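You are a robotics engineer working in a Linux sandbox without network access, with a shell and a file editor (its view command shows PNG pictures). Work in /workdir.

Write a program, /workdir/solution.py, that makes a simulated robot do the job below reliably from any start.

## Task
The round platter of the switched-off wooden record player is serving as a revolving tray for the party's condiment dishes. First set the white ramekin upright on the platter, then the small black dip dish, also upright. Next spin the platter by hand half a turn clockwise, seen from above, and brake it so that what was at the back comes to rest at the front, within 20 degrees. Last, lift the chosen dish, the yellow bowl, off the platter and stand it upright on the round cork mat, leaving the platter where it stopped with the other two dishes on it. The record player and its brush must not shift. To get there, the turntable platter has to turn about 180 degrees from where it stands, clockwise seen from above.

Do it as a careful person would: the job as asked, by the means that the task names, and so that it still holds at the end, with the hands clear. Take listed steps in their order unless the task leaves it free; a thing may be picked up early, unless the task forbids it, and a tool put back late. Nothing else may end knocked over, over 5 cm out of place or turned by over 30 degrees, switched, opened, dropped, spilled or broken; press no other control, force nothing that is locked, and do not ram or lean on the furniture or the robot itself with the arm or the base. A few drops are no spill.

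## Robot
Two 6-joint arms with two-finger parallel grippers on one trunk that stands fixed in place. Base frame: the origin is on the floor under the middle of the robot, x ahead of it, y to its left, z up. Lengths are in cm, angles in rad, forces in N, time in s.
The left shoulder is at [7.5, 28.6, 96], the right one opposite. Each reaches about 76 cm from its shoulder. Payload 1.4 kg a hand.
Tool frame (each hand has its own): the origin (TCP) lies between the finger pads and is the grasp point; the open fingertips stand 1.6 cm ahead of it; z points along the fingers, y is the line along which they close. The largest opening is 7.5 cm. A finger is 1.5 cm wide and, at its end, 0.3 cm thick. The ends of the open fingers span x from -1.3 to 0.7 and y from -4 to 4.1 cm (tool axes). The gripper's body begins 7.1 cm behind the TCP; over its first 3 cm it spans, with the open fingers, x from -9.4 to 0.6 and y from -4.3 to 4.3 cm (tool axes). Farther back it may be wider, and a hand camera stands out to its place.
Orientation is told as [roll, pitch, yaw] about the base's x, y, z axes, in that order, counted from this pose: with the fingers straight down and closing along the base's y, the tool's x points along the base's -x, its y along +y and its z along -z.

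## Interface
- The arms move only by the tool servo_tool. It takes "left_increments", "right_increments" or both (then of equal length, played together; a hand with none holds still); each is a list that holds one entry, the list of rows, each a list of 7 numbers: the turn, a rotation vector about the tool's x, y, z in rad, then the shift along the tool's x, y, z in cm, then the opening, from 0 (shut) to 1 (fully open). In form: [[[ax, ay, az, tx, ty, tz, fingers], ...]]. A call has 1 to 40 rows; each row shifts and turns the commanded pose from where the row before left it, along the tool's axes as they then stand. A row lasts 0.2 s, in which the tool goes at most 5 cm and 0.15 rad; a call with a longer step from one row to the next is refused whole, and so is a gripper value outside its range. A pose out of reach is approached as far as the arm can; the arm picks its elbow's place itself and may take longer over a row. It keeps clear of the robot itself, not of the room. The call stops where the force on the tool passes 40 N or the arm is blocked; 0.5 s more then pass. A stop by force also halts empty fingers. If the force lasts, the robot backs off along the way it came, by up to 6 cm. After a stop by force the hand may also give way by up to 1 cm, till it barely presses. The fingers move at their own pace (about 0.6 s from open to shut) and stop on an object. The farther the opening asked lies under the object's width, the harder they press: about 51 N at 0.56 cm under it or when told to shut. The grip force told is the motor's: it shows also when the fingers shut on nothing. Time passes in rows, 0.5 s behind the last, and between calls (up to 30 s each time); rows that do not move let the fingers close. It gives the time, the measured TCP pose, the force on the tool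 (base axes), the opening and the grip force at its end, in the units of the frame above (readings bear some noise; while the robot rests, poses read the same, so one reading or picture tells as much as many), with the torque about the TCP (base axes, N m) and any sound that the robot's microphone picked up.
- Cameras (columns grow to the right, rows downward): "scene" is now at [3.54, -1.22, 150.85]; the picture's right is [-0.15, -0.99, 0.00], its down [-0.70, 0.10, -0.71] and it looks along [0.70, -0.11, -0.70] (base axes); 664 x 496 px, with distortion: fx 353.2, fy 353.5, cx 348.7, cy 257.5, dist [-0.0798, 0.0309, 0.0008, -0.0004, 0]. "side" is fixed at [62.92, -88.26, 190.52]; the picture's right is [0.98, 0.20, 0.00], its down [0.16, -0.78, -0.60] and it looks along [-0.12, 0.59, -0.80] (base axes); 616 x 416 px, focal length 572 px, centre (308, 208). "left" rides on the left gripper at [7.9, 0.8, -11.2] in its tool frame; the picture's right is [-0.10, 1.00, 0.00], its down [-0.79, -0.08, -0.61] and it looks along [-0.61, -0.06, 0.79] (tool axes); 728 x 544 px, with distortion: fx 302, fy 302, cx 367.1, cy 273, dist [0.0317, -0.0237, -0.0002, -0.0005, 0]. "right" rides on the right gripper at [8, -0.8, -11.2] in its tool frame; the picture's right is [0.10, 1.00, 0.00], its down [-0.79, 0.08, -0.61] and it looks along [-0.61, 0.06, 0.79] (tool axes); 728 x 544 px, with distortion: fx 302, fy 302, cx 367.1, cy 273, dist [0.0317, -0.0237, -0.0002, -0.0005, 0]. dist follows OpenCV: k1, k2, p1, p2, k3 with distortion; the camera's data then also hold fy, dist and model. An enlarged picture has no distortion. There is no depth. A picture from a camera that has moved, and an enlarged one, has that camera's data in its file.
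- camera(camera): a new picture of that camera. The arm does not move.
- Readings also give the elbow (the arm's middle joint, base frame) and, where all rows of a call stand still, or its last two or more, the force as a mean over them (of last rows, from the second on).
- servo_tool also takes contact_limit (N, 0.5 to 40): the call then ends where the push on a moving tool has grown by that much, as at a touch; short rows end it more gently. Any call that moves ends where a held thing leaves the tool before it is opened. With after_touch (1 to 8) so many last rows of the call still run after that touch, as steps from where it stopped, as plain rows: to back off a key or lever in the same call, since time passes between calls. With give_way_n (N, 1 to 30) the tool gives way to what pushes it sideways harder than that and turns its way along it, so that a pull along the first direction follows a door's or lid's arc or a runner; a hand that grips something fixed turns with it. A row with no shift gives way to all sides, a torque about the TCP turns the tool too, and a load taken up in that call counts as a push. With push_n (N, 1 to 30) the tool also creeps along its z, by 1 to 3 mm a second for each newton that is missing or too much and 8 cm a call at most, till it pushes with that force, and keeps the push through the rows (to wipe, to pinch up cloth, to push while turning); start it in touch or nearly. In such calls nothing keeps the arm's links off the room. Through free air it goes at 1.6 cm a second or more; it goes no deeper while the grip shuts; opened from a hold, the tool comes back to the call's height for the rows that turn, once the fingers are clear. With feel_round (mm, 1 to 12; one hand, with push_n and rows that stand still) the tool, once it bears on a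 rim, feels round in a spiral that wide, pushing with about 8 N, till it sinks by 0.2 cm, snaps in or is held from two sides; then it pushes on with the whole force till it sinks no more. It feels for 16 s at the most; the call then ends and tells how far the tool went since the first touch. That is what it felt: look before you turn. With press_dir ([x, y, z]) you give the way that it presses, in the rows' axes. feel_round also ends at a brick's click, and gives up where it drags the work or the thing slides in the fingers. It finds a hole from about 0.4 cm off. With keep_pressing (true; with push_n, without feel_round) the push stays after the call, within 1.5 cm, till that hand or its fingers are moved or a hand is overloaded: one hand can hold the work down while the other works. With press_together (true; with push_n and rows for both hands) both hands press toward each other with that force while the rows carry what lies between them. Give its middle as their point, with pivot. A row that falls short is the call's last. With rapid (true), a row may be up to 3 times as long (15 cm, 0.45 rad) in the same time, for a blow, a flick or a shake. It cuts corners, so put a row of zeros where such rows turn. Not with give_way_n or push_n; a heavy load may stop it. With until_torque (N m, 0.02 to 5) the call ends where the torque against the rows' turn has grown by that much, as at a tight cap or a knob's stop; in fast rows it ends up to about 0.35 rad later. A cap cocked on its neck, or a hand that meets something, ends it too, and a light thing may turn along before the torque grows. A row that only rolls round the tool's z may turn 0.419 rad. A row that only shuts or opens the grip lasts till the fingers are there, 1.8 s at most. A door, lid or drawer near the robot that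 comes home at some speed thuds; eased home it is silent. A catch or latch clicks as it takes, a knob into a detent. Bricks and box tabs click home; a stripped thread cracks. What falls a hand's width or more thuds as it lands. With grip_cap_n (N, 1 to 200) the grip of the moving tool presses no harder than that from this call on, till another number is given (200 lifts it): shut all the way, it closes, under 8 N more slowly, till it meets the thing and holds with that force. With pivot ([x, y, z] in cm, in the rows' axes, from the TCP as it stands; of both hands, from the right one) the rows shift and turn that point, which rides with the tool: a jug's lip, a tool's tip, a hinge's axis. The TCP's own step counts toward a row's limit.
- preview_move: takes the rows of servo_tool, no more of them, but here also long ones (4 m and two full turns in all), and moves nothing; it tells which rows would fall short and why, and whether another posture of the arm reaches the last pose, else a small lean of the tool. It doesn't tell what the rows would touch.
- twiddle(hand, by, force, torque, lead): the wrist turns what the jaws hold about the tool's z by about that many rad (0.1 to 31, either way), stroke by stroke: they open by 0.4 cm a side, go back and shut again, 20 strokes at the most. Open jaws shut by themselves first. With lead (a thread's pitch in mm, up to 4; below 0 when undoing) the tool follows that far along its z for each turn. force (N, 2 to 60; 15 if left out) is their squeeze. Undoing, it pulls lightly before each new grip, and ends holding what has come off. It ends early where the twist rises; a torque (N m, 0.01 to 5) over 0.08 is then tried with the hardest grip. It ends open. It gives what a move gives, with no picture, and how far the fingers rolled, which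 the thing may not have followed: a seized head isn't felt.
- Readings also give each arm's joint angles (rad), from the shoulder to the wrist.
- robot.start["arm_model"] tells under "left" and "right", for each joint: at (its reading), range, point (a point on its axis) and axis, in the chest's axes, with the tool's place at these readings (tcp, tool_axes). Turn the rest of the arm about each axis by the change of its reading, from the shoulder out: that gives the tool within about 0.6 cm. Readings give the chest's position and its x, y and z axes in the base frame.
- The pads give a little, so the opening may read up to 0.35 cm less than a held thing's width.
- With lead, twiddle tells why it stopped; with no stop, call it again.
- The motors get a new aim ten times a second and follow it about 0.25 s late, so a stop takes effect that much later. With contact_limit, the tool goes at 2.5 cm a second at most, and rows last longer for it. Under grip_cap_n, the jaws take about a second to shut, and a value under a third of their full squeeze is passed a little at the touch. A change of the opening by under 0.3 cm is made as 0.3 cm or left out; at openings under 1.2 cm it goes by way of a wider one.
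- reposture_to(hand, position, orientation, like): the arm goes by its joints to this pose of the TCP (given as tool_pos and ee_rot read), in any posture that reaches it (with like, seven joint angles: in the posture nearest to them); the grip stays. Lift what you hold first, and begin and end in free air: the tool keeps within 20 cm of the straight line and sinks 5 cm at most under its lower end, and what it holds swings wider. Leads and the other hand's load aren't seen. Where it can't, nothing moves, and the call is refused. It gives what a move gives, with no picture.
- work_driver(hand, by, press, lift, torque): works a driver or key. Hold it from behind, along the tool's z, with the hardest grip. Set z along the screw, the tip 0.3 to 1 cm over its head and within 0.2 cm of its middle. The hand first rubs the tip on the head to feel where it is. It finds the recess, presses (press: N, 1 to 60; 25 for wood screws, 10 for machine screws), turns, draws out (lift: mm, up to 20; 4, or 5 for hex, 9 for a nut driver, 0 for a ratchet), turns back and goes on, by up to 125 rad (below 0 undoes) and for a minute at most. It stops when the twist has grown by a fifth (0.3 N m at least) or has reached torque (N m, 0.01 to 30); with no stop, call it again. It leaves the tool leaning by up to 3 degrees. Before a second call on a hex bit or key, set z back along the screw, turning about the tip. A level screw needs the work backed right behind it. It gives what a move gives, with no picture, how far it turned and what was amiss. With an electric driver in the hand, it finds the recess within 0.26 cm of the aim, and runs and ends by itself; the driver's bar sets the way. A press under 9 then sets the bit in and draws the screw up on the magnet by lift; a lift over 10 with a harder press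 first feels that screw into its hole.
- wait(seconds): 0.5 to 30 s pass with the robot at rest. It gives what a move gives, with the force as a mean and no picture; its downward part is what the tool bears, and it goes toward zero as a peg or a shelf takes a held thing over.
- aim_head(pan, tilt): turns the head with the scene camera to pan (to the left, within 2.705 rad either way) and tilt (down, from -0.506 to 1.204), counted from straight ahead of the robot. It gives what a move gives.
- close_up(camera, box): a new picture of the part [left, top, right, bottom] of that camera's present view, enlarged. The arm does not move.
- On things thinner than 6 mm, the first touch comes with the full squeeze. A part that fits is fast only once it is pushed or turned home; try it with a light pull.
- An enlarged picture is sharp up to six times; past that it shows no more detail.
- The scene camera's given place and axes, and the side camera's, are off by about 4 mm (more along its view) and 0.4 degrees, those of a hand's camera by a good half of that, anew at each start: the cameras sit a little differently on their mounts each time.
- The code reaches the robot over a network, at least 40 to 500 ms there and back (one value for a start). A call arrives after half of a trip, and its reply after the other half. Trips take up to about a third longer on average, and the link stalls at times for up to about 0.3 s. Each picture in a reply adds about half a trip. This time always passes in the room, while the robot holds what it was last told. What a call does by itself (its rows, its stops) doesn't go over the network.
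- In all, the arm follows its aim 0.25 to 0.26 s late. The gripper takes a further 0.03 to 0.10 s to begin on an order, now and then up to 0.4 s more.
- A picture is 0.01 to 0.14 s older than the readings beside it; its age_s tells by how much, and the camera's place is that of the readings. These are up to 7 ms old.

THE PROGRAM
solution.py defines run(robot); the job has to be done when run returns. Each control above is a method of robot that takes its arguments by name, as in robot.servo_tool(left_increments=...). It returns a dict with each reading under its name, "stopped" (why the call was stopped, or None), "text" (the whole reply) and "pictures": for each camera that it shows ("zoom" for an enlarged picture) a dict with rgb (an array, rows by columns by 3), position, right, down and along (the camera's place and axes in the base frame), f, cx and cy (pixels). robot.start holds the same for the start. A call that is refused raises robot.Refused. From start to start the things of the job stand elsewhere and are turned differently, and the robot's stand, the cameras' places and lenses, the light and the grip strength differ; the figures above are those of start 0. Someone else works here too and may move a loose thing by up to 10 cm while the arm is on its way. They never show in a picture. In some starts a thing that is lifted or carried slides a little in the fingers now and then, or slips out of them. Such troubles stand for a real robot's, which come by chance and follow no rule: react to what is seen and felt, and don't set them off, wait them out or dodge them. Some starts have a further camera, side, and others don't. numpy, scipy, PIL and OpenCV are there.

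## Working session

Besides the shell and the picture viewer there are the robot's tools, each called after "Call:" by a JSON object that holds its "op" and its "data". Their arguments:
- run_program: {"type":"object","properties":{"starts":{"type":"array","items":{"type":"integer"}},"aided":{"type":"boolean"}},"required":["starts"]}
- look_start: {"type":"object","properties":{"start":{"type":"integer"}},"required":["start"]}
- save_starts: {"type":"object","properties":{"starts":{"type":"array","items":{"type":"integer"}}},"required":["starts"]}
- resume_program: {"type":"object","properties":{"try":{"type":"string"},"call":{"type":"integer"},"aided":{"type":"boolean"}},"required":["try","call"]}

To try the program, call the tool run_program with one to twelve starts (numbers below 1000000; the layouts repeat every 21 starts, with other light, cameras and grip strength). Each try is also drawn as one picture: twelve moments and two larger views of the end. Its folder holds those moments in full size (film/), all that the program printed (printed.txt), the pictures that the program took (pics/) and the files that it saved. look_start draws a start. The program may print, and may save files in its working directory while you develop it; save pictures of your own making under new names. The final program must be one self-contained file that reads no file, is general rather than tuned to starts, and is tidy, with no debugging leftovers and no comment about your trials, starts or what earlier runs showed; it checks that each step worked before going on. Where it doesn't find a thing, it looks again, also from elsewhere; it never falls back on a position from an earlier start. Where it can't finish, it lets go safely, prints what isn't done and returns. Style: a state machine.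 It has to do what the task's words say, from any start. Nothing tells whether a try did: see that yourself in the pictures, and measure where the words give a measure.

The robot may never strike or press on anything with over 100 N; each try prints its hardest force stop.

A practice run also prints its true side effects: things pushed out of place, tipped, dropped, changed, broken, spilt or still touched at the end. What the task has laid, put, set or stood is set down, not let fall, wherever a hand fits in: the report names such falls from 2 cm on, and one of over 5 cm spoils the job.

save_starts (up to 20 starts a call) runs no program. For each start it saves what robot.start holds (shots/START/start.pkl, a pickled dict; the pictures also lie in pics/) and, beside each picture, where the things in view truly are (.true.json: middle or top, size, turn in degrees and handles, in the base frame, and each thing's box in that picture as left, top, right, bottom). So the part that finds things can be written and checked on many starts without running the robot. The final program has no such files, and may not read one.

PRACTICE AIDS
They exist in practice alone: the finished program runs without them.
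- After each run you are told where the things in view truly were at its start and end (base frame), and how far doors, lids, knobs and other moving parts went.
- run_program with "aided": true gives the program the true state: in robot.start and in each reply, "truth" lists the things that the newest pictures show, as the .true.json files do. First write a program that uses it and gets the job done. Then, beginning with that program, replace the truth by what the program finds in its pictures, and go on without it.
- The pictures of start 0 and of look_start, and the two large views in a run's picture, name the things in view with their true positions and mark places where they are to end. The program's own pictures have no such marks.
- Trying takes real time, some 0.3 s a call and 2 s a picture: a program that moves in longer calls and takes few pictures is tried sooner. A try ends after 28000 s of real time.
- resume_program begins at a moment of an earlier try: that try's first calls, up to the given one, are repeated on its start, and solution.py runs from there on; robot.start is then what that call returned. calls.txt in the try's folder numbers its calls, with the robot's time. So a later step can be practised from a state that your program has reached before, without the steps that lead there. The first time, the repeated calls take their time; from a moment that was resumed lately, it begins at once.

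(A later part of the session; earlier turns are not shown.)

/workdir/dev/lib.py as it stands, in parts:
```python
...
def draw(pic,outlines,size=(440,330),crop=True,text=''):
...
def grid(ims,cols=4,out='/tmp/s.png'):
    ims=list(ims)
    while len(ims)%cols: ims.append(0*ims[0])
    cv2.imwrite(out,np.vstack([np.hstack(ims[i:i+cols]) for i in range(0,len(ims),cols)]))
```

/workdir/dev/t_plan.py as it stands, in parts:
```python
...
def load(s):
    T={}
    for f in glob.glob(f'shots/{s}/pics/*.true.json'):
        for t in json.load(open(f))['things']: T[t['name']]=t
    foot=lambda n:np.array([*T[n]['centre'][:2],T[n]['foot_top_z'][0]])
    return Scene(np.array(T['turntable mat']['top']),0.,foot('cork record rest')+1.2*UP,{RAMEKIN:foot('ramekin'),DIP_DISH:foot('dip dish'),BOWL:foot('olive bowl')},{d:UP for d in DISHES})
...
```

```bash
cd /workdir && cat runs/008_start4/log.txt | cut -c1-200
```

```text
   4.1        l rows 17 [ 25.12  45.93  99.  ] F [-1.7 -3.  -2.4] open 7.5 0.0   err [ 0.01 -0.18 -0.01] 0.4
   6.9        r rows 10 [ 25.05 -46.19  98.79] F [ 2.  -1.4  0.3] open 7.5 0.0   err [-0.06 -0.08 -0.22] 0.6
   6.9    fit#0 find_player<find_player sup 0.81 d [-1.6  -0.13  1.32] rot [ 0.  0.  0.]
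   6.9    fit#1 find_player<find_player sup 0.81 d [ 1.24  0.5  -1.66] rot [ 0.  0.  0.]
   6.9    fit#2 find_player<find_player sup 0.81 d [ 4.1   1.14 -4.67] rot [ 0.  0.  0.]
   6.9    fit#3 find_player<find_player sup 0.88 d [ 0.08 -0.   -0.21] rot [ 0.    0.    0.23]
   6.9 -> SURVEY
   6.9 SCENE [ 67.26  14.5   82.32] yaw 0.2 mat [ 76.   -23.66  75.72] bowl [ 74.59  12.03  82.32] 0; ramekin [ 56.42 -16.95  74.52] 0; dish [ 58.11 -34.26  74.52] 1; angle 0.0
   6.9 -> CHOOSE
   6.9 LEG white ramekin right cost 3.7 side -1 slant 63 take 278 put 285 [ 58.42  16.38  82.32]
   6.9 -> APPROACH
  25.3        r rows 18 [ 55.7  -21.15  84.76] F [-4.1 -0.7  2.3] open 3.22 0.0   err [ 0.09 -0.28  0.05] 0.6
  25.3    fit#17 calibrate<approach sup 0.69 d [ 0.67 -0.03 -1.38] rot [ 0.1   1.92  0.  ]
  25.3    CAL right True shift [-0.72  0.03  1.35] twist [-0.1  -1.92  0.  ]
  28.6        r rows 7 [ 58.21 -20.41  81.58] F [-3.5 -0.2  2.4] open 3.22 0.1   err [ 0.4   0.15  0.31] 1.1
  29.5        r rows 1 [ 58.13 -20.45  81.47] F [-0.8 -0.3 -2.5] open 3.22 0.1   err [ 0.32  0.11  0.2 ] 0.6
  30.5        r rows 1 [ 57.93 -20.53  81.22] F [-1.1 -0.3 -0.8] open 3.22 0.1   err [ 0.12  0.03 -0.05] 0.2
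  30.5    fit#18 calibrate<approach sup 0.91 d [ 0.  -0.1  0.1] rot [-0.17 -0.72  0.  ]
  30.5    CAL right True shift [-0.72  0.13  1.25] twist [ 0.06 -1.2  -0.  ]
  30.5 -> GRASP
  32.3        r rows 1 [ 57.85 -20.49  81.11] F [-0.2  0.4  2.6] open 3.22 0.2   err [ 0.04  0.04  0.53] 0.3
  33.3        r rows 1 [ 57.63 -20.55  80.1 ] F [-1.   1.5  2.1] open 3.22 0.1   err [-0.18 -0.02 -0.48] 0.8
  34.2        r rows 1 [ 57.74 -20.49  80.34] F [ 3.6  0.  -0.7] open 3.22 0.1   err [-0.07  0.04 -0.24] 0.2
  36.6        r rows 8 [ 57.97 -20.49  77.73] F [-1.5  0.3  2.4] open 3.22 0.1   err [ 0.18 -0.09  0.15] 0.4
  37.6        r rows 1 [ 57.96 -20.43  77.74] F [ 1.7  0.2  1.1] open 3.22 0.1   err [ 0.17 -0.03  0.16] 0.5
  39.1        r rows 3 [ 57.97 -20.39  77.75] F [ 0.5  0.2  1.7] open 1.18 56.3  
  41.3        r rows 7 [ 57.32 -20.56  79.37] F [ 3.4  0.3 -4.7] open 1.15 55.8   err [-0.65 -0.17 -1.38] 2.3
  42.3        r rows 1 [ 57.5  -20.53  79.68] F [ 3.7  0.9 -3.9] open 1.15 55.7   err [-0.29 -0.13 -0.4 ] 1.0
  42.3    fit#19 check_hold<grasp sup 0.87 d [ 0.07 -0.38 -0.27] rot [-1.2   1.29  0.04]
  42.3 -> CARRY
  49.7        r rows 28 [ 59.53  13.29  90.02] F [-9.6 -8.1 -0.9] open 1.15 55.6   err [-0.56 -0.21  0.37] 2.2
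  49.7    fit#20 check_hold<carry sup 0.84 d [ 0.05  0.02 -0.09] rot [ 0.34  0.17 -0.01]
  49.7    fit#21 calibrate<carry sup 0.65 d [ 0.7  -0.24  0.47] rot [-0.51  0.36 -0.05]
  49.7    CAL right True shift [-1.4   0.38  0.77] twist [ 0.57 -1.56  0.06]
  49.7 -> SET_DOWN
  52.8        r rows 5 [ 60.35  13.55  87.14] F [-0.1 -0.9 -1.2] open 1.15 55.7   err [ 0.3   0.07  0.1 ] 0.2
  54.2        r rows 3 [ 60.15  13.35  86.25] F [ 1.8  2.1  0.1] open 1.15 55.3   err [ 0.1  -0.13 -0.29] 0.6
  55.5        r rows 3 [ 60.31  13.73  85.81] F [ 3.1  3.1  0. ] open 1.15 56.1   err [ 0.26  0.25  0.16] 0.9
  56.9        r rows 3 [ 60.39  13.89  85.81] F [-0.1 -0.9  1.8] open 1.15 56.1   err [ 0.34  0.41  0.6 ] 1.9
  58.3        r rows 3 [ 60.61  14.08  85.82] F [-0.4  0.   2.7] open 1.15 56.1   err [ 0.22  0.19  0.61] 1.2
  59.2        r rows 1 [ 60.62  14.06  85.86] F [ 2.4  2.2  0. ] open 1.15 56.0  
  60.6        r rows 2 [ 60.51  13.94  85.63] F [-0.8 -0.9  0.5] open 2.76 0.1  
  63.2        r rows 9 [ 60.53  13.86  91.58] F [-3.4 -3.1 -2.5] open 2.76 0.0   err [ 0.09  0.17  0.06] 0.2
  63.2 -> WITHDRAW
  69.9        r rows 29 [ 24.9  -46.22  99.31] F [ 2.4 -1.8  1.8] open 2.76 0.1   err [-0.22 -0.12  0.3 ] 1.0
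  69.9 -> SURVEY
  69.9 SCENE [ 67.26  14.5   82.32] yaw 0.2 mat [ 75.95 -23.64  75.72] bowl [ 74.4   11.44  82.32] 0; ramekin [ 59.38  16.68  82.32] 0; dish [ 58.01 -34.25  74.52] 1; angle -4.6
  69.9 -> CHOOSE
  69.9 LEG black dip dish right cost 1.7 side -1 slant 53 take 255 put 270 [ 61.83   7.55  82.32]
  69.9 -> APPROACH
  80.4        r rows 15 [ 54.42 -37.48  83.85] F [-2.3 -0.5  2.1] open 2.76 0.1   err [-0.36  0.17 -0.44] 1.1
  80.4    fit#35 calibrate<approach sup 0.77 d [-0.17  0.6  -1.  ] rot [ 0.36 -0.8  -0.  ]
  80.4    CAL right True shift [-1.24 -0.23  1.77] twist [ 0.21 -0.76  0.06]
  83.7        r rows 7 [ 56.8  -37.76  79.53] F [-3.2 -0.3  3. ] open 2.76 0.0   err [ 0.01  0.11 -0.18] 0.2
  83.7    fit#36 calibrate<approach sup 0.75 d [ 0.05  0.02  0.44] rot [-0.13  1.57 -0.  ]
  83.7    CAL right True shift [-1.27 -0.25  1.32] twist [ 0.34 -2.33  0.06]
  83.7 -> GRASP
  86.8        r rows 7 [ 57.04 -37.54  76.82] F [-5.6  1.6  3.8] open 2.76 0.2   err [ 0.11 -0.21 -0.04] 0.3
  88.4        r rows 3 [ 57.14 -37.48  76.88] F [-3.8 -0.1  1.5] open 0.84 56.2  
  90.5        r rows 7 [ 56.53 -37.37  78.78] F [ 3.1 -1.4 -2.9] open 0.81 56.2   err [-0.61  0.11 -1.1 ] 2.0
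  91.5        r rows 1 [ 56.71 -37.4   79.15] F [ 3.  -0.7 -4.1] open 0.81 56.2   err [-0.22 -0.07 -0.21] 0.7
  91.5    fit#37 check_hold<grasp sup 0.89 d [ 0.54 -0.15 -0.06] rot [-1.29  1.43  0.06]
  91.5 -> CARRY
  99.8        r rows 32 [ 60.66   4.15  88.38] F [-11.7  -8.8  -1.5] open 0.81 55.9   err [-0.35 -0.15 -0.3 ] 2.1
  99.8    fit#38 check_hold<carry sup 0.80 d [-0.47 -0.08  0.14] rot [ 0.25 -1.77  0.06]
  99.8    fit#39 calibrate<carry sup 0.63 d [-0.14 -0.46  0.44] rot [-0.27 -1.3   0.74]
  99.8    CAL right True shift [-1.12  0.22  0.88] twist [ 0.62 -1.02 -0.67]
  99.8 -> SET_DOWN
 102.8        r rows 5 [ 61.58   4.56  85.9 ] F [-13.5  -8.2  -0.5] open 0.81 56.2   err [ 0.1   0.18  0.06] 0.6
 104.2        r rows 3 [ 61.61   4.55  85.62] F [ 2.9  2.6 -1.2] open 0.81 56.2   err [ 0.13  0.17  0.32] 0.6
 105.6        r rows 3 [ 61.35   4.39  84.8 ] F [-5.4 -2.9 -0.8] open 0.81 55.9   err [-0.13  0.01 -0.22] 0.5
 107.0        r rows 3 [ 61.7    4.35  84.62] F [-7.3 -5.6  0.1] open 0.81 55.9   err [ 0.22 -0.03  0.42] 0.8
 108.4        r rows 3 [ 62.01   4.64  84.6 ] F [-2.6 -2.1  3.2] open 0.81 56.1   err [ 0.31  0.29  0.58] 1.4
 109.4        r rows 1 [ 62.05   4.62  84.68] F [-6.  -4.3 -1.2] open 0.81 55.7  
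 110.7        r rows 2 [ 61.93   4.6   84.56] F [-5.1 -3.1  0. ] open 2.33 0.2  
 113.3        r rows 9 [ 62.12   4.28  89.68] F [-0.6 -1.2 -2. ] open 2.33 0.3   err [ 0.26  0.12  0.07] 0.7
 113.3 -> WITHDRAW
 119.4        r rows 26 [ 25.24 -46.26  99.09] F [ 4.9 -3.3  2.6] open 2.33 0.0   err [ 0.13 -0.16  0.08] 1.0
 119.4 -> SURVEY
 119.4 SCENE [ 67.26  14.5   82.32] yaw 0.2 mat [ 75.99 -23.69  75.72] bowl [ 74.41  11.59  82.32] 0; ramekin [ 59.38  16.52  82.32] 1; dish [ 62.17   7.6   82.32] 1; angle -3.5
 119.4 -> CHOOSE
 119.4 -> SPIN
 119.4 STROKE left 11.5 [126.   -32.53  40.11 -34.38]
 129.4        l rows 19 [ 59.82  24.73  91.57] F [-7.6 -0.6 -1.2] open 0.0 37.2   err [-0.24  0.55  0.14] 0.6
 129.4    fit#53 calibrate<spin sup 0.71 d [ 0.16 -0.22 -0.17] rot [-0.92 -1.08  2.56]
 129.4    CAL left True shift [-0.14  0.22  0.18] twist [ 0.92  1.08 -2.56]
 133.2        l rows 5 [ 60.24  24.07  88.28] F [-3.4  0.3  1.6] open 0.0 37.2   err [ 0.17 -0.11 -0.15] 0.7
 135.3        l rows 7 [ 60.09  24.14  84.89] F [-1.1  0.5  2.3] open 0.0 37.7   err [ 0.02 -0.04 -0.24] 0.4
 136.7        l rows 3 [ 60.1   24.14  84.1 ] F [-6.8  1.4  3.8] open 0.0 37.6   err [ 0.03 -0.04 -0.19] 0.1
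 138.1        l rows 3 [ 60.56  24.25  84.08] F [-0.4  0.9  4.5] open 0.0 36.9   err [ 0.49  0.07  0.58] 1.2
 139.5        l rows 3 [ 61.06  24.41  84.09] F [-1.7  0.2  4.7] open 0.0 37.9   err [ 0.5   0.16  0.61] 1.4
 140.8        l rows 3 [ 61.9   24.79  84.05] F [-1.7  1.2  5. ] open 0.0 37.7   err [ 0.84  0.38  0.76] 2.3
 144.0        l rows 12 [ 66.39  26.    84.07] F [-8.8  1.3  4.3] open 0.0 37.2   err [ 0.28 -0.34  0.02] 1.5
 145.4        l rows 3 [ 66.4   26.    84.08] F [-6.9  0.1  3.7] open 0.0 37.0  
 148.2        l rows 10 [ 65.58  25.56  90.6 ] F [-8.6 -0.3 -1. ] open 0.0 37.5   err [-0.82 -0.44 -2.47] 5.0
 148.2 -> WITHDRAW
 153.3        l rows 21 [ 25.11  45.88  98.6 ] F [ 2.3  0.   0.4] open 0.0 37.4   err [-0.   -0.23 -0.41] 1.2
 153.3 -> SURVEY
 153.3 SCENE [ 67.26  14.5   82.32] yaw 0.2 mat [ 75.97 -23.64  75.72] bowl [ 72.13   8.43  82.32] 0; ramekin [ 61.28  20.15  82.32] 0; dish [ 59.46  10.88  82.32] 1; angle -32.6
 153.3 -> CHOOSE
 153.3 -> SPIN
 153.3 STROKE left 11.5 [252.   -88.87  40.11   0.  ]
 165.6        l rows 24 [ 63.23   4.05  90.9 ] F [-11.6   4.7  -1.2] open 0.0 37.7   err [ 0.04  0.24 -0.53] 0.7
 165.6    fit#67 calibrate<spin sup 0.77 d [ 0.2  -0.64  0.59] rot [-1.88 -1.14 -1.64]
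 165.6    CAL left True shift [-0.36  0.89 -0.38] twist [ 2.84  2.17 -0.92]
 168.5        l rows 3 [ 63.36   4.33  87.53] F [10.  -3.9  1. ] open 0.0 37.4   err [ 0.18  0.53 -0.9 ] 1.1
 169.5        l rows 1 [ 63.2    3.94  88.38] F [ 9.7 -5.1  1.5] open 0.0 37.5   err [ 0.02  0.14 -0.05] 0.4
 171.7        l rows 7 [ 63.21   3.58  85.78] F [ 1.6  0.4  1.3] open 0.0 38.0   err [ 0.03 -0.22  0.65] 0.8
 172.7        l rows 1 [ 63.12   3.77  85.23] F [ 7.4 -2.4  0.5] open 0.0 37.2   err [-0.06 -0.03  0.1 ] 0.5
 174.1        l rows 3 [ 63.19   3.68  84.31] F [-8.9  5.8  0.7] open 0.0 37.1   err [ 0.01 -0.12 -0.32] 0.1
 175.4        l rows 3 [ 63.68   3.48  83.96] F [ 4.  -1.3  1.7] open 0.0 37.6   err [ 0.5  -0.32  0.25] 1.4
 176.8        l rows 3 [ 64.14   3.46  84.03] F [ 9.5 -4.2  0.1] open 0.0 37.1   err [ 0.76 -0.32  0.67] 2.0
 178.2        l rows 3 [ 64.74   3.27  83.94] F [ 6.7 -3.3  2.6] open 0.0 37.3   err [ 0.6  -0.19  0.51] 2.3
 179.6        l rows 3 [ 64.95   3.2   83.87] F [ 3.4 -1.7  4.6] open 0.0 37.0   err [ 0.21 -0.07  0.73] 1.2
 185.0        l rows 23 [ 55.05  18.34  83.74] F [ 4.1 -1.6  0.4] open 0.0 37.1   err [-0.64  0.37 -0.13] 2.6
 186.4        l rows 3 [ 55.05  18.34  83.74] F [ 4.5 -2.7  0.9] open 0.0 37.9  
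 189.1        l rows 10 [ 54.33  18.57  91.35] F [-0.2  0.2 -1.7] open 0.0 36.8   err [-0.72  0.23 -1.37] 3.4
 189.1 -> WITHDRAW
 193.4        l rows 17 [ 24.9   45.88  99.17] F [ 0.7  1.5 -0.5] open 0.0 37.5   err [-0.21 -0.22  0.16] 0.8
 193.4 -> SURVEY
 193.4 SCENE [ 67.26  14.5   82.32] yaw 0.2 mat [ 75.96 -23.65  75.72] bowl [ 62.02   8.48  82.32] 1; ramekin [ 71.74  21.49  82.32] 1; dish [ 62.22  21.34  82.32] 2; angle -111.9
 193.4 -> CHOOSE
 193.4 -> SPIN
 193.4 STROKE left 11.5 [168.   -65.11  40.11 -34.38]
 204.7        l rows 20 [ 55.65  17.18  91.5 ] F [-6.7  1.2 -0.1] open 0.0 37.0   err [ 0.02 -0.14  0.07] 0.8
 204.7    fit#83 calibrate<spin sup 0.68 d [ 0.    0.82 -0.64] rot [ 1.37  0.63  0.18]
 204.7    CAL left True shift [-0.36  0.06  0.24] twist [ 1.47  1.55 -1.09]
 209.0        l rows 5 [ 55.56  17.27  88.51] F [ 0.5 -1.   1.2] open 0.0 37.5   err [-0.07 -0.06  0.08] 0.6
 211.1        l rows 7 [ 55.46  17.24  84.98] F [-5.8  0.1  2.1] open 0.0 36.8   err [-0.17 -0.09 -0.15] 0.5
 212.5        l rows 3 [ 55.43  17.24  84.21] F [-3.2  0.4  1.4] open 0.0 38.1   err [-0.2  -0.09 -0.17] 0.4
 214.0        l rows 3 [ 55.9   17.25  84.23] F [-0.6 -0.6  1.4] open 0.0 37.3   err [ 0.27 -0.08  0.62] 0.6
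 215.4        l rows 3 [ 56.28  17.13  84.16] F [ 2.1 -1.   4.6] open 0.0 36.7   err [ 0.38 -0.12  0.53] 1.0
 216.7        l rows 3 [ 56.5   16.94  84.08] F [-2.2  0.7  5.5] open 0.0 37.7   err [ 0.22 -0.19  0.72] 1.2
 220.9        l rows 17 [ 64.75  26.31  84.16] F [-7.5 -1.4  1.9] open 0.0 37.7   err [ 0.51  0.24  0.08] 1.8
 222.2        l rows 3 [ 64.75  26.31  84.17] F [-6.6 -1.   2.4] open 0.0 37.3  
 225.0        l rows 10 [ 64.41  26.54  92.2 ] F [-6.1 -0.7 -1.9] open 0.0 37.0   err [-0.34  0.23 -0.92] 2.1
 225.0 -> WITHDRAW
 229.9        l rows 20 [ 25.11  45.89  99.12] F [ 2.6  2.7  1.9] open 0.0 37.5   err [ 0.   -0.22  0.11] 1.1
 229.9 -> SURVEY
 229.9 SCENE [ 67.26  14.5   82.32] yaw 0.2 mat [ 76.01 -23.65  75.72] bowl [ 59.5   16.4   82.32] 0; ramekin [ 75.56  13.64  82.32] 1; dish [ 71.38  21.94  82.32] 1; angle -175.1
 229.9 -> CHOOSE
 229.9 LEG yellow bowl right cost 1.8 side -1 slant 53 take 270 put 240 [ 76.01 -23.65  75.72]
 229.9 -> APPROACH
 243.5        r rows 27 [ 57.85   9.93  93.06] F [-12.1  -9.3  -0.2] open 3.01 0.1   err [ 0.06  0.33  0.17] 0.7
 243.5    fit#99 calibrate<approach sup 0.92 d [ 0.08  0.14 -0.25] rot [ 0.36 -0.11 -0.01]
 243.5    CAL right True shift [-1.2   0.08  1.14] twist [ 0.26 -0.91 -0.67]
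 246.2        r rows 5 [ 59.39  10.32  88.96] F [-4.4 -4.2  0.3] open 3.01 0.0   err [-0.4   0.36 -0.21] 0.3
 247.2        r rows 1 [ 59.85   9.83  89.05] F [-6.1 -4.2  0.3] open 3.01 0.1   err [ 0.06 -0.13 -0.12] 0.5
 247.2    fit#100 calibrate<approach sup 0.81 d [-0.01 -0.11  0.25] rot [-0.54  0.23  0.01]
 247.2    CAL right True shift [-1.19  0.19  0.89] twist [ 0.8  -1.14 -0.67]
 247.2 -> GRASP
 249.3        r rows 1 [ 59.94  10.25  88.66] F [-3.2 -3.2  0.9] open 3.01 0.0   err [ 0.15 -0.03  0.11] 0.5
 251.9        r rows 9 [ 59.99  11.46  86.06] F [-6.5 -6.7  1. ] open 3.01 0.2   err [ 0.2  -0.16  0.2 ] 0.5
 252.9        r rows 1 [ 59.75  11.73  85.97] F [-4.6 -5.   1. ] open 3.01 0.0   err [-0.04  0.11  0.11] 0.4
 254.5        r rows 3 [ 59.95  11.91  86.25] F [-3.6 -4.4  1.3] open 0.68 56.0  
 256.6        r rows 7 [ 59.51  11.38  86.83] F [-2.1 -2.6 -3.9] open 0.68 56.1   err [-0.44 -0.53 -2.42] 3.0
 257.6        r rows 1 [ 59.52  11.4   87.78] F [ 3.5  1.7 -3.1] open 0.68 56.4   err [-0.27 -0.22 -0.58] 1.5
 258.8        r rows 1 [ 59.7   11.51  88.48] F [-3.3 -2.8 -1.5] open 0.68 56.2   err [-0.09 -0.11  0.12] 0.5
 258.8    fit#101 check_hold<grasp sup 0.87 d [-0.07 -0.13 -0.03] rot [-3.08 -1.14  0.09]
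 258.8 -> CARRY
 266.7        r rows 31 [ 73.94 -26.97  82.69] F [-8.6 -0.9  0.2] open 0.68 55.8   err [-0.05  0.89 -0.61] 2.3
 266.7    fit#102 check_hold<carry sup 0.93 d [ 0.36 -0.06 -0.25] rot [ 0.57  2.39  0.02]
 266.7    fit#103 calibrate<carry sup 0.86 d [ 0.2   0.26 -0.32] rot [ 0.48  0.64  1.42]
 266.7    CAL right True shift [-1.41 -0.07  1.2 ] twist [ 0.33 -1.77 -2.1 ]
 266.7 -> SET_DOWN
 269.6        r rows 5 [ 73.99 -27.39  80.47] F [-9.5  0.7  1.7] open 0.68 56.2   err [ 0.39  0.4  -0.35] 0.8
 270.5        r rows 1 [ 73.37 -27.83  79.56] F [ 5.  1. -4.] open 0.68 55.9   err [-0.23 -0.04 -1.26] 0.8
 271.9        r rows 3 [ 73.33 -27.88  79.81] F [14.1  1.3 -6.2] open 0.68 56.1   err [-0.27 -0.09 -1.01] 0.9
 273.2        r rows 3 [ 73.85 -27.72  80.39] F [-7.8  0.1  0.4] open 0.68 55.9   err [ 0.25  0.07  1.18] 0.6
 274.2        r rows 1 [ 73.6  -27.79  80.18] F [ 4.5 -0.7 -4. ] open 0.68 56.1  
 275.6        r rows 2 [ 74.02 -27.79  80.72] F [ 5.1 -0.2 -1.9] open 2.48 0.0  
 278.1        r rows 9 [ 73.67 -28.72  87.87] F [-0.4  0.9 -2.8] open 2.48 0.0   err [ 0.28  0.18  1.55] 1.6
 278.1 -> WITHDRAW
 283.1        r rows 21 [ 25.39 -46.14  99.75] F [ 3.4 -3.1  2. ] open 2.48 0.1   err [ 0.28 -0.04  0.74] 2.0
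 283.1 -> SURVEY
 283.1 SCENE [ 67.26  14.5   82.32] yaw 0.2 mat [ 75.97 -23.64  75.72] bowl [ 75.89 -23.36  75.72] 2; ramekin [ 75.6   14.87  82.32] 1; dish [ 69.83  22.5   82.32] 4; angle -165.3
 283.1 -> CHOOSE
 283.1 -> REPORT
 283.1 PRINT Done; the platter has turned 165 degrees.
 283.1 -> DONE
```

View /workdir/runs/008_start4/film.png

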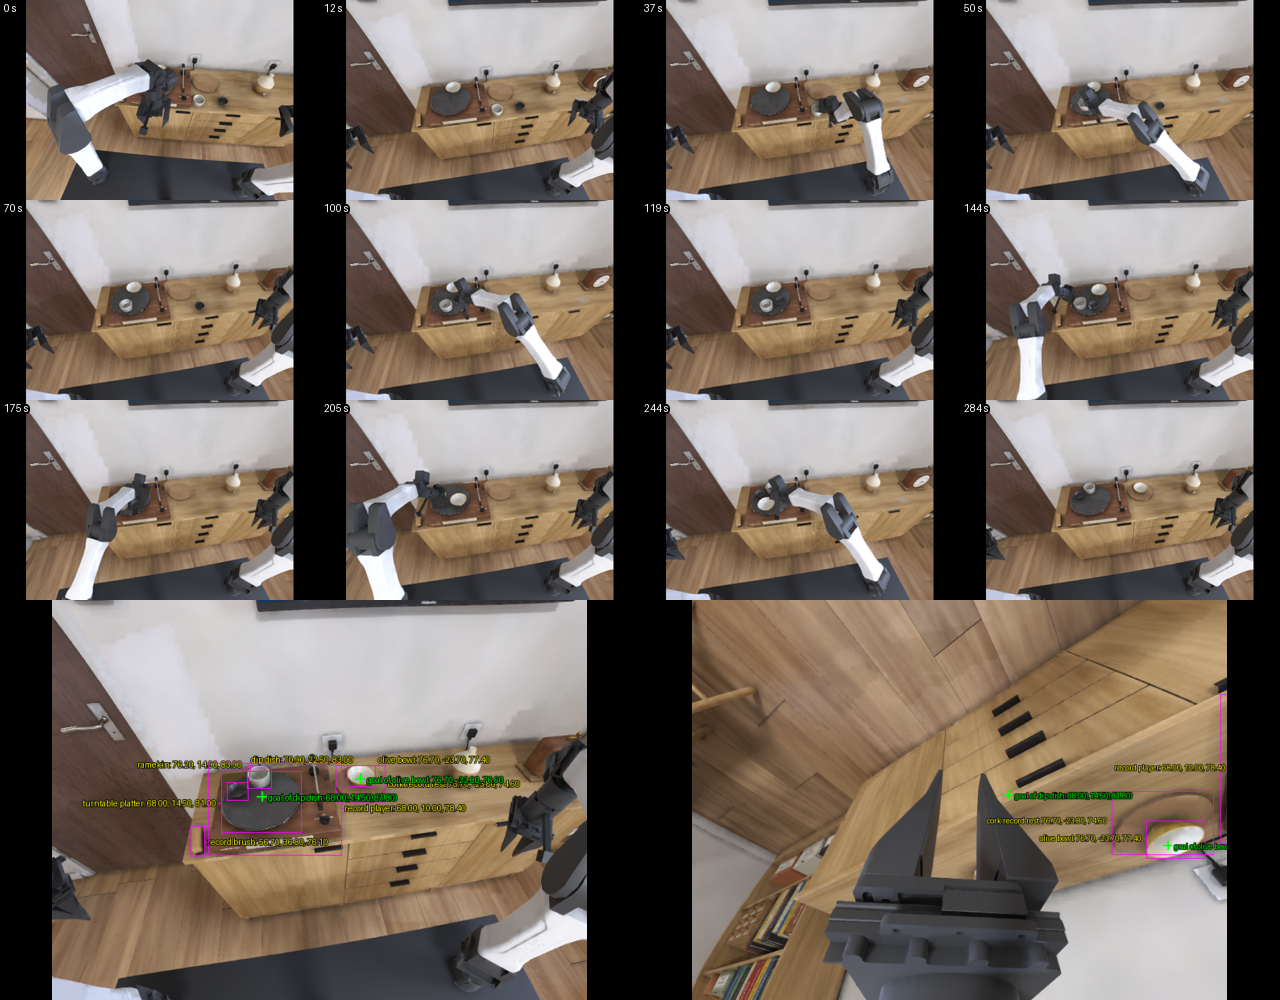

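Call:
{"op": "run_program", "data": {"starts": [0,1,2,3,5,6]}}

```text
start 0: the program ran to its end; ended at 247 s after 111 calls; force stops 0; side effects: none; picture: runs/009_start0/film.png
truly, at the start (base frame, cm): ramekin middle [52.6, -17.9, 76.1], turned 166.0 degrees; turntable mat top [63.0, 14.5, 81.8], turned 90.0 degrees; dip dish middle [49.1, -35.0, 75.2], turned 144.0 degrees; turntable platter middle [63.0, 14.5, 81.0], turned to -0.0 degrees (shut 0.0, open 360.0); olive bowl middle [70.5, 12.0, 84.0], turned 90.0 degrees; cork record rest middle [71.5, -25.8, 74.6], turned -78.0 degrees; record brush middle [60.7, 38.3, 76.1], turned 15.0 degrees; record player middle [63.0, 10.0, 78.4], turned -90.0 degrees; record speed dial middle [50.5, -6.5, 80.9], turned to 0.0 degrees (shut 0.0, open 120.0); cue lever middle [67.3, -9.5, 83.9], turned to 59.9 degrees (shut 0.0, open 60.0); tone arm middle [69.3, -5.5, 84.5], turned to 0.0 degrees (shut 0.0, open 28.0)
truly, at the end (base frame, cm): ramekin middle [70.7, 15.3, 83.9], turned 22.0 degrees; turntable mat top [63.0, 14.5, 81.8], turned -73.0 degrees; dip dish middle [64.2, 21.9, 83.0], turned -2.0 degrees; turntable platter middle [63.0, 14.5, 81.0], turned to 163.1 degrees (shut 0.0, open 360.0); olive bowl middle [72.3, -25.5, 77.4], turned -116.0 degrees; cork record rest middle [71.5, -25.8, 74.6], turned -78.0 degrees; record brush middle [60.7, 38.3, 76.1], turned 15.0 degrees; record player middle [63.0, 10.0, 78.4], turned -90.0 degrees
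truly, parts that move: turntable platter turns from 0 (shut) to 360 (open) degrees: -0 at the start, -4.3 to 176 on the way, 163.1 at the end; record speed dial turns from 0 (shut) to 120 (open) degrees: 0 at the start, 0 to 0 on the way, 0 at the end; cue lever turns from 0 (shut) to 60 (open) degrees: 59.9 at the start, 59.4 to 59.9 on the way, 59.4 at the end; tone arm turns from 0 (shut) to 28 (open) degrees: 0 at the start, 0 to 0 on the way, 0 at the end; arm lift slides from 0 (shut) to 8 (open) mm: 8 at the start, 7.9 to 8 on the way, 7.9 at the end; sideboard top drawer slides from 0 (shut) to 288 (open) mm: 0 at the start, 0 to 0 on the way, 0 at the end; sideboard third drawer slides from 0 (shut) to 288 (open) mm: 0 at the start, 0 to 0 on the way, 0 at the end; diffuser key slides from 0 (shut) to 3 (open) mm: -0 at the start, -0 to -0 on the way, -0 at the end
Done; the platter has turned 164 degrees.

start 1: the program ran to its end; ended at 271 s after 140 calls; force stops 0; side effects: none; picture: runs/009_start1/film.png
truly, at the start (base frame, cm): ramekin middle [52.0, -7.0, 76.1], turned 90.0 degrees; turntable mat top [63.0, 24.5, 81.8], turned 90.0 degrees; dip dish middle [50.3, -22.1, 75.2], turned 146.0 degrees; turntable platter middle [63.0, 24.5, 81.0], turned to -0.0 degrees (shut 0.0, open 360.0); olive bowl middle [70.5, 22.0, 84.0], turned 90.0 degrees; cork record rest middle [69.8, -16.3, 74.6], turned -106.0 degrees; record brush middle [58.5, 49.0, 76.1], turned -175.0 degrees; record player middle [63.0, 20.0, 78.4], turned -90.0 degrees; record speed dial middle [50.5, 3.5, 80.9], turned to 0.0 degrees (shut 0.0, open 120.0); cue lever middle [67.3, 0.5, 83.9], turned to 59.9 degrees (shut 0.0, open 60.0); tone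 arm middle [69.3, 4.5, 84.5], turned to 0.0 degrees (shut 0.0, open 28.0); diffuser key middle [62.3, -57.0, 76.4], slid to -0.0 (shut 0.0, open 0.3)
truly, at the end (base frame, cm): ramekin middle [66.5, 17.6, 83.9], turned -44.0 degrees; turntable mat top [63.0, 24.5, 81.8], turned -90.0 degrees; dip dish middle [69.4, 28.6, 83.0], turned 4.0 degrees; turntable platter middle [63.0, 24.5, 81.0], turned to 179.9 degrees (shut 0.0, open 360.0); olive bowl middle [70.7, -16.4, 77.4], turned -139.0 degrees; cork record rest middle [69.8, -16.3, 74.6], turned -106.0 degrees; record brush middle [58.5, 49.0, 76.1], turned -175.0 degrees; record player middle [63.0, 20.0, 78.4], turned -90.0 degrees; diffuser key middle [62.3, -57.0, 76.4], slid to -0.0 (shut 0.0, open 0.3)
truly, parts that move: turntable platter turns from 0 (shut) to 360 (open) degrees: -0 at the start, -8.4 to 182.3 on the way, 179.9 at the end; record speed dial turns from 0 (shut) to 120 (open) degrees: 0 at the start, 0 to 0 on the way, 0 at the end; cue lever turns from 0 (shut) to 60 (open) degrees: 59.9 at the start, 59.5 to 59.9 on the way, 59.5 at the end; tone arm turns from 0 (shut) to 28 (open) degrees: 0 at the start, 0 to 0 on the way, 0 at the end; diffuser key slides from 0 (shut) to 3 (open) mm: -0 at the start, -0 to -0 on the way, -0 at the end; arm lift slides from 0 (shut) to 8 (open) mm: 8 at the start, 7.9 to 8 on the way, 7.9 at the end; sideboard top drawer slides from 0 (shut) to 288 (open) mm: 0 at the start, 0 to 0 on the way, 0 at the end; sideboard third drawer slides from 0 (shut) to 288 (open) mm: 0 at the start, 0 to 0 on the way, 0 at the end
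Done; the platter has turned 179 degrees.

start 2: the program ran to its end; ended at 226 s after 113 calls; force stops 0; side effects: none; picture: runs/009_start2/film.png
truly, at the start (base frame, cm): ramekin middle [52.0, -12.0, 76.1], turned 90.0 degrees; turntable mat top [63.0, 19.5, 81.8], turned 90.0 degrees; dip dish middle [52.2, -22.1, 75.2], turned 7.0 degrees; turntable platter middle [63.0, 19.5, 81.0], turned to -0.0 degrees (shut 0.0, open 360.0); olive bowl middle [70.5, 17.0, 84.0], turned 90.0 degrees; cork record rest middle [71.6, -24.3, 74.6], turned -113.0 degrees; record brush middle [61.9, 41.2, 76.1], turned -160.0 degrees; record player middle [63.0, 15.0, 78.4], turned -90.0 degrees; record speed dial middle [50.5, -1.5, 80.9], turned to 0.0 degrees (shut 0.0, open 120.0)
truly, at the end (base frame, cm): ramekin middle [63.9, 11.4, 83.9], turned -34.0 degrees; turntable mat top [63.0, 19.5, 81.8], turned -80.0 degrees; dip dish middle [68.1, 26.3, 83.0], turned -156.0 degrees; turntable platter middle [63.0, 19.5, 81.0], turned to 170.2 degrees (shut 0.0, open 360.0); olive bowl middle [72.8, -23.7, 77.4], turned -113.0 degrees; cork record rest middle [71.6, -24.3, 74.6], turned -113.0 degrees; record brush middle [61.9, 41.2, 76.1], turned -160.0 degrees; record player middle [63.0, 15.0, 78.4], turned -90.0 degrees
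truly, parts that move: turntable platter turns from 0 (shut) to 360 (open) degrees: -0 at the start, -0 to 179.6 on the way, 170.2 at the end; record speed dial turns from 0 (shut) to 120 (open) degrees: 0 at the start, 0 to 0 on the way, 0 at the end; cue lever turns from 0 (shut) to 60 (open) degrees: 59.9 at the start, 59.4 to 59.9 on the way, 59.4 at the end; tone arm turns from 0 (shut) to 28 (open) degrees: 0 at the start, 0 to 0 on the way, 0 at the end; arm lift slides from 0 (shut) to 8 (open) mm: 8 at the start, 7.9 to 8 on the way, 7.9 at the end; sideboard top drawer slides from 0 (shut) to 288 (open) mm: 0 at the start, 0 to 0 on the way, 0 at the end; sideboard third drawer slides from 0 (shut) to 288 (open) mm: 0 at the start, 0 to 0 on the way, 0 at the end; diffuser key slides from 0 (shut) to 3 (open) mm: -0 at the start, -0 to -0 on the way, -0 at the end
Done; the platter has turned 169 degrees.

start 3: the program ran to its end; ended at 235 s after 119 calls; force stops 0; side effects: none; picture: runs/009_start3/film.png
truly, at the start (base frame, cm): ramekin middle [52.0, -12.0, 76.1], turned 90.0 degrees; turntable mat top [63.0, 19.5, 81.8], turned 90.0 degrees; dip dish middle [50.7, -21.5, 75.2], turned 101.0 degrees; turntable platter middle [63.0, 19.5, 81.0], turned to -0.0 degrees (shut 0.0, open 360.0); olive bowl middle [70.5, 17.0, 84.0], turned 90.0 degrees; cork record rest middle [69.7, -23.8, 74.6], turned -17.0 degrees; record brush middle [62.2, 44.8, 76.1], turned -170.0 degrees; record player middle [63.0, 15.0, 78.4], turned -90.0 degrees; record speed dial middle [50.5, -1.5, 80.9], turned to 0.0 degrees (shut 0.0, open 120.0); cue lever middle [67.3, -4.5, 83.9], turned to 59.9 degrees (shut 0.0, open 60.0); tone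 arm middle [69.3, -0.5, 84.5], turned to 0.0 degrees (shut 0.0, open 28.0)
truly, at the end (base frame, cm): ramekin middle [65.8, 11.9, 83.9], turned -19.0 degrees; turntable mat top [63.0, 19.5, 81.8], turned -72.0 degrees; dip dish middle [69.3, 24.2, 83.0], turned -17.0 degrees; turntable platter middle [63.0, 19.5, 81.0], turned to 162.4 degrees (shut 0.0, open 360.0); olive bowl middle [70.4, -23.5, 77.4], turned -105.0 degrees; cork record rest middle [69.7, -23.8, 74.6], turned -17.0 degrees; record brush middle [62.2, 44.8, 76.1], turned -170.0 degrees; record player middle [63.0, 15.0, 78.4], turned -90.0 degrees
truly, parts that move: turntable platter turns from 0 (shut) to 360 (open) degrees: -0 at the start, -0 to 179 on the way, 162.4 at the end; record speed dial turns from 0 (shut) to 120 (open) degrees: 0 at the start, 0 to 0 on the way, 0 at the end; cue lever turns from 0 (shut) to 60 (open) degrees: 59.9 at the start, 59.4 to 59.9 on the way, 59.4 at the end; tone arm turns from 0 (shut) to 28 (open) degrees: 0 at the start, 0 to 0 on the way, 0 at the end; arm lift slides from 0 (shut) to 8 (open) mm: 8 at the start, 7.9 to 8 on the way, 7.9 at the end; sideboard top drawer slides from 0 (shut) to 288 (open) mm: 0 at the start, 0 to 0 on the way, 0 at the end; sideboard third drawer slides from 0 (shut) to 288 (open) mm: 0 at the start, 0 to 0 on the way, 0 at the end; record cupboard door turns from 0 (shut) to 100 (open) degrees: 0 at the start, 0 to 0 on the way, 0 at the end
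Done; the platter has turned 162 degrees.

start 5: the program ran to its end; ended at 306 s after 140 calls; force stops 0; side effects: none; picture: runs/009_start5/film.png
truly, at the start (base frame, cm): ramekin middle [52.0, -7.0, 76.1], turned 90.0 degrees; turntable mat top [63.0, 24.5, 81.8], turned 90.0 degrees; dip dish middle [50.8, -17.9, 75.2], turned 150.0 degrees; turntable platter middle [63.0, 24.5, 81.0], turned to -0.0 degrees (shut 0.0, open 360.0); olive bowl middle [70.5, 22.0, 84.0], turned 90.0 degrees; cork record rest middle [72.0, -17.9, 74.6], turned -123.0 degrees; record brush middle [61.1, 48.8, 76.1], turned -144.0 degrees; record player middle [63.0, 20.0, 78.4], turned -90.0 degrees; record speed dial middle [50.5, 3.5, 80.9], turned to 0.0 degrees (shut 0.0, open 120.0); diffuser key middle [62.3, -57.0, 76.4], slid to -0.0 (shut 0.0, open 0.3); cue lever middle [67.3, 0.5, 83.9], turned to 59.9 degrees (shut 0.0, open 60.0); tone arm middle [69.3, 4.5, 84.5], turned to 0.0 degrees (shut 0.0, open 28.0)
truly, at the end (base frame, cm): ramekin middle [67.6, 18.3, 83.9], turned -51.0 degrees; turntable mat top [63.0, 24.5, 81.8], turned -96.0 degrees; dip dish middle [68.2, 30.3, 83.0], turned 2.0 degrees; turntable platter middle [63.0, 24.5, 81.0], turned to 186.2 degrees (shut 0.0, open 360.0); olive bowl middle [72.9, -17.9, 77.4], turned -136.0 degrees; cork record rest middle [72.0, -17.9, 74.6], turned -123.0 degrees; record brush middle [61.1, 48.8, 76.1], turned -144.0 degrees; record player middle [63.0, 20.0, 78.4], turned -90.0 degrees; diffuser key middle [62.3, -57.0, 76.4], slid to -0.0 (shut 0.0, open 0.3)
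truly, parts that move: turntable platter turns from 0 (shut) to 360 (open) degrees: -0 at the start, -3.1 to 186.4 on the way, 186.2 at the end; record speed dial turns from 0 (shut) to 120 (open) degrees: 0 at the start, 0 to 0 on the way, 0 at the end; diffuser key slides from 0 (shut) to 3 (open) mm: -0 at the start, -0 to -0 on the way, -0 at the end; cue lever turns from 0 (shut) to 60 (open) degrees: 59.9 at the start, 59.4 to 59.9 on the way, 59.4 at the end; tone arm turns from 0 (shut) to 28 (open) degrees: 0 at the start, 0 to 0 on the way, 0 at the end; arm lift slides from 0 (shut) to 8 (open) mm: 8 at the start, 7.9 to 8 on the way, 7.9 at the end; sideboard top drawer slides from 0 (shut) to 288 (open) mm: 0 at the start, 0 to 0 on the way, 0 at the end; sideboard third drawer slides from 0 (shut) to 288 (open) mm: 0 at the start, 0 to 0 on the way, 0 at the end
Done; the platter has turned 186 degrees.

start 6: the program ran to its end; ended at 232 s after 115 calls; force stops 0; side effects: none; picture: runs/009_start6/film.png
truly, at the start (base frame, cm): ramekin middle [55.4, -17.6, 76.1], turned 76.0 degrees; turntable mat top [68.0, 14.5, 81.8], turned 90.0 degrees; dip dish middle [55.2, -34.5, 75.2], turned 150.0 degrees; turntable platter middle [68.0, 14.5, 81.0], turned to -0.0 degrees (shut 0.0, open 360.0); olive bowl middle [75.5, 12.0, 84.0], turned 90.0 degrees; cork record rest middle [75.8, -27.2, 74.6], turned -19.0 degrees; record brush middle [56.7, 37.4, 76.1], turned -176.0 degrees; record player middle [68.0, 10.0, 78.4], turned -90.0 degrees; record speed dial middle [55.5, -6.5, 80.9], turned to 0.0 degrees (shut 0.0, open 120.0)
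truly, at the end (base frame, cm): ramekin middle [74.2, 10.7, 83.9], turned -54.0 degrees; turntable mat top [68.0, 14.5, 81.8], turned -75.0 degrees; dip dish middle [73.2, 20.7, 83.0], turned 10.0 degrees; turntable platter middle [68.0, 14.5, 81.0], turned to 164.6 degrees (shut 0.0, open 360.0); olive bowl middle [75.8, -27.1, 77.4], turned -123.0 degrees; cork record rest middle [75.8, -27.2, 74.6], turned -19.0 degrees; record brush middle [56.7, 37.4, 76.1], turned -176.0 degrees; record player middle [68.0, 10.0, 78.4], turned -90.0 degrees
truly, parts that move: turntable platter turns from 0 (shut) to 360 (open) degrees: -0 at the start, -0 to 174.2 on the way, 164.6 at the end; record speed dial turns from 0 (shut) to 120 (open) degrees: 0 at the start, 0 to 0 on the way, 0 at the end; cue lever turns from 0 (shut) to 60 (open) degrees: 59.9 at the start, 59.4 to 59.9 on the way, 59.4 at the end; tone arm turns from 0 (shut) to 28 (open) degrees: 0 at the start, 0 to 0 on the way, 0 at the end; arm lift slides from 0 (shut) to 8 (open) mm: 8 at the start, 7.9 to 8 on the way, 7.9 at the end; sideboard top drawer slides from 0 (shut) to 288 (open) mm: 0 at the start, 0 to 0 on the way, 0 at the end; sideboard third drawer slides from 0 (shut) to 288 (open) mm: 0 at the start, 0 to 0 on the way, 0 at the end; diffuser key slides from 0 (shut) to 3 (open) mm: -0 at the start, -0 to -0 on the way, -0 at the end
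Done; the platter has turned 164 degrees.
```

```bash
cd /workdir && for s in 0 3 1; do echo "== $s"; awk '/LEG yellow/{p=1} p{print} /-> CARRY/{if(p)exit}' runs/009_start$s/log.txt | cut -c1-170; done
```

```text
== 0
 188.6 LEG yellow bowl right cost 0.6 side -1 slant 40 take 270 put 240 [ 71.82 -25.37  76.75]
 188.6 -> APPROACH
 202.1        r rows 26 [ 53.16   9.53  94.41] F [-9.7 -8.3 -2. ] open 3.04 0.2   err [ 0.08  0.54 -0.03] 0.4
 202.1    fit#81 calibrate<approach sup 0.90 d [ 0.08  0.24 -0.2 ] rot [-0.08 -1.41 -0.04]
 202.1    CAL right True shift [-0.15 -0.26  0.77] twist [-1.67  1.64 -1.38]
 205.0        r rows 5 [ 54.6    9.73  89.7 ] F [-2.6 -1.8  0.8] open 3.04 0.0   err [-0.09  0.2  -0.66] 1.0
 206.0        r rows 1 [ 54.87   9.58  89.63] F [ 8.9  7.3 -0.8] open 3.04 0.1   err [ 0.18  0.05 -0.73] 0.2
 207.0        r rows 1 [ 54.7    9.48  89.74] F [ 3.6  1.8 -1.6] open 3.04 0.0   err [ 0.01 -0.05 -0.62] 0.4
 207.0    fit#82 calibrate<approach sup 0.86 d [ 0.1  -0.23  0.23] rot [ 0.09 -0.57 -0.01]
 207.0    CAL right True shift [-0.25 -0.03  0.54] twist [-1.75  2.2  -1.37]
 207.0 -> GRASP
 210.3        r rows 8 [ 54.84  10.81  87.6 ] F [-4.6 -4.3  1.1] open 3.04 0.0   err [ 0.14 -0.38  0.55] 0.4
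 211.7        r rows 3 [ 54.74  11.17  87.06] F [-5.3 -4.7  1. ] open 3.04 0.1   err [ 0.04 -0.02  0.01] 0.4
 213.3        r rows 3 [ 55.03  11.63  87.57] F [-4.1 -3.   1.6] open 0.6 50.4  
 215.4        r rows 7 [ 54.37  10.87  88.11] F [-0.6 -1.9 -3.6] open 0.56 51.0   err [-0.66 -0.76 -2.46] 3.9
 216.5        r rows 1 [ 54.49  11.02  89.45] F [11.3  7.4 -2.1] open 0.56 51.6   err [-0.21 -0.17 -0.1 ] 0.9
 216.5    fit#83 check_hold<grasp sup 0.86 d [-0.11 -0.05  0.04] rot [-5.96  1.48 -0.15]
 216.5 -> CARRY
== 3
 181.7 LEG yellow bowl right cost 2.0 side -1 slant 53 take 278 put 255 [ 69.79 -23.08  75.28]
 181.7 -> APPROACH
 194.2        r rows 28 [ 54.44  14.37  93.28] F [-6.4 -5.3 -0.6] open 2.97 0.0   err [ 0.22 -0.43  0.82] 0.3
 194.2    fit#81 calibrate<approach sup 0.96 d [ 0.01 -0.58 -0.46] rot [-0.93 -0.89  0.  ]
 194.2    CAL right True shift [-0.    0.58  0.47] twist [ 0.93  0.89  0.  ]
 196.9        r rows 7 [ 55.8   15.59  88.62] F [-5.3 -5.2  0. ] open 2.97 0.1   err [-0.36  0.16 -0.11] 0.6
 197.7        r rows 1 [ 56.19  15.54  88.79] F [-6.7 -5.7  1.2] open 2.97 0.1   err [ 0.03  0.11  0.06] 0.3
 197.7    fit#82 calibrate<approach sup 0.87 d [ 0.11 -0.18  0.18] rot [-0.24 -0.29  0.  ]
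 197.7    CAL right True shift [-0.11  0.76  0.3 ] twist [ 1.17  1.18 -0.  ]
 197.7 -> GRASP
 199.2        r rows 1 [ 56.12  15.71  87.94] F [-3.3 -2.4  2.1] open 2.97 0.1   err [ 0.   -0.03 -0.17] 0.3
 201.4        r rows 8 [ 56.4   16.89  85.57] F [-5.8 -6.   0.9] open 2.97 0.2   err [ 0.46 -0.18  0.15] 0.3
 202.2        r rows 1 [ 56.17  17.32  85.74] F [ 4.   4.2  0.3] open 2.97 0.0   err [ 0.23  0.25  0.32] 0.8
 203.0        r rows 1 [ 55.81  16.96  84.91] F [ 2.7  3.2 -0.9] open 2.97 0.1   err [-0.13 -0.11 -0.51] 0.4
 204.4        r rows 3 [ 55.98  17.36  85.52] F [ 2.8  2.6 -0.3] open 0.73 55.9  
 206.4        r rows 7 [ 55.41  16.69  85.9 ] F [ 0.9  0.2 -3.3] open 0.73 56.1   err [-0.57 -0.67 -2.62] 3.4
 207.7        r rows 3 [ 55.52  16.68  86.79] F [-6.6 -6.1 -3.5] open 0.73 56.4   err [-0.42 -0.39 -1.13] 2.6
 208.4        r rows 1 [ 55.97  17.06  88.37] F [11.2 10.3 -2.2] open 0.73 55.4   err [ 0.03 -0.01  0.45] 0.5
 208.4    fit#83 check_hold<grasp sup 0.93 d [-0.2  -0.6   0.44] rot [-3.83 -1.72 -0.07]
 208.4 -> CARRY
== 1
 176.6 LEG yellow bowl left cost 0.2 side 1 slant 32 take 128 put 90 [ 51.7  -16.72  74.86]
 176.6 -> APPROACH
 186.5        l rows 13 [ 49.44  31.45  93.32] F [-0.3  0.9  2. ] open 3.0 0.2   err [-0.38  0.11 -0.67] 1.4
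 186.5    fit#81 calibrate<approach sup 0.94 d [ 0.4   0.23  0.37] rot [-0.39 -1.95  0.03]
 186.5    CAL left True shift [-0.37 -0.32  0.09] twist [ 1.78  4.4  -0.65]
 188.8        l rows 5 [ 51.18  31.56  89.16] F [-1.3 -0.3  2.7] open 3.0 0.1   err [-0.07 -0.08 -0.57] 1.0
 189.6        l rows 1 [ 51.03  31.45  89.16] F [ 7.   0.6 -1.6] open 3.0 0.0   err [-0.22 -0.19 -0.57] 0.6
 190.4        l rows 1 [ 51.01  31.69  89.35] F [-0.6 -1.6 -3. ] open 3.0 0.1   err [-0.24  0.05 -0.38] 0.7
 190.4    fit#82 calibrate<approach sup 0.94 d [ 0.04  0.19  0.24] rot [ 0.1   0.01  0.01]
 190.4    CAL left True shift [-0.44 -0.51 -0.16] twist [ 1.69  4.39 -0.65]
 190.4 -> GRASP
 191.9        l rows 1 [ 51.55  31.54  89.59] F [-3.5 -0.6 -1. ] open 3.0 0.1   err [ 0.11  0.15  0.5 ] 0.6
 192.7        l rows 1 [ 51.58  31.45  89.32] F [-1.   2.   1.2] open 3.0 0.2   err [ 0.14  0.06  0.23] 0.5
 195.1        l rows 9 [ 52.46  30.45  86.67] F [-0.7  1.3  2.4] open 3.0 0.1   err [ 0.21  0.12  0.26] 0.5
 195.9        l rows 1 [ 52.25  30.41  86.34] F [-5.2  0.3  1.9] open 3.0 0.1   err [-0.    0.08 -0.07] 0.3
 197.3        l rows 3 [ 52.49  30.36  86.54] F [-2.2  0.5  1.8] open 0.61 51.9  
 199.3        l rows 7 [ 51.64  30.26  88.27] F [ 1.4  0.7 -4. ] open 0.59 52.1   err [-0.85 -0.1  -1.27] 3.1
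 200.1        l rows 1 [ 52.24  30.33  89.06] F [ 2.3  0.7 -2.2] open 0.59 52.2   err [-0.01  0.    0.15] 0.4
 200.1    fit#83 check_hold<grasp sup 0.75 d [ 0.14 -0.    0.09] rot [ 2.39  1.37  0.13]
 200.1 -> CARRY
```

```bash
cd /workdir && cat > dev/fits.py <<'EOF'
# usage: fits.py run_folder idx...   (or substring of who)
exec(open('/workdir/dev/lib.py').read())
o=pickle.load(open(sys.argv[1]+'/out.pkl','rb'))
sel=[]
crop=True
for a in sys.argv[2:]:
    if a=='full': crop=False
    elif a.isdigit(): sel.append(int(a))
    else: sel+=[i for i,f in enumerate(o['fits']) if a in f['who']]
grid([draw(o['pics'][o['fits'][i]['pic']],[o['fits'][i]['fit']],crop=crop,size=(520,390),text='%d %s %.2f'%(i,o['fits'][i]['who'],o['fits'][i]['support'])) for i in sel],cols=min(3,len(sel)))
EOF
python3 dev/fits.py runs/008_start4 full 18 19 36 99 100 101
```

```text
(no output)
```

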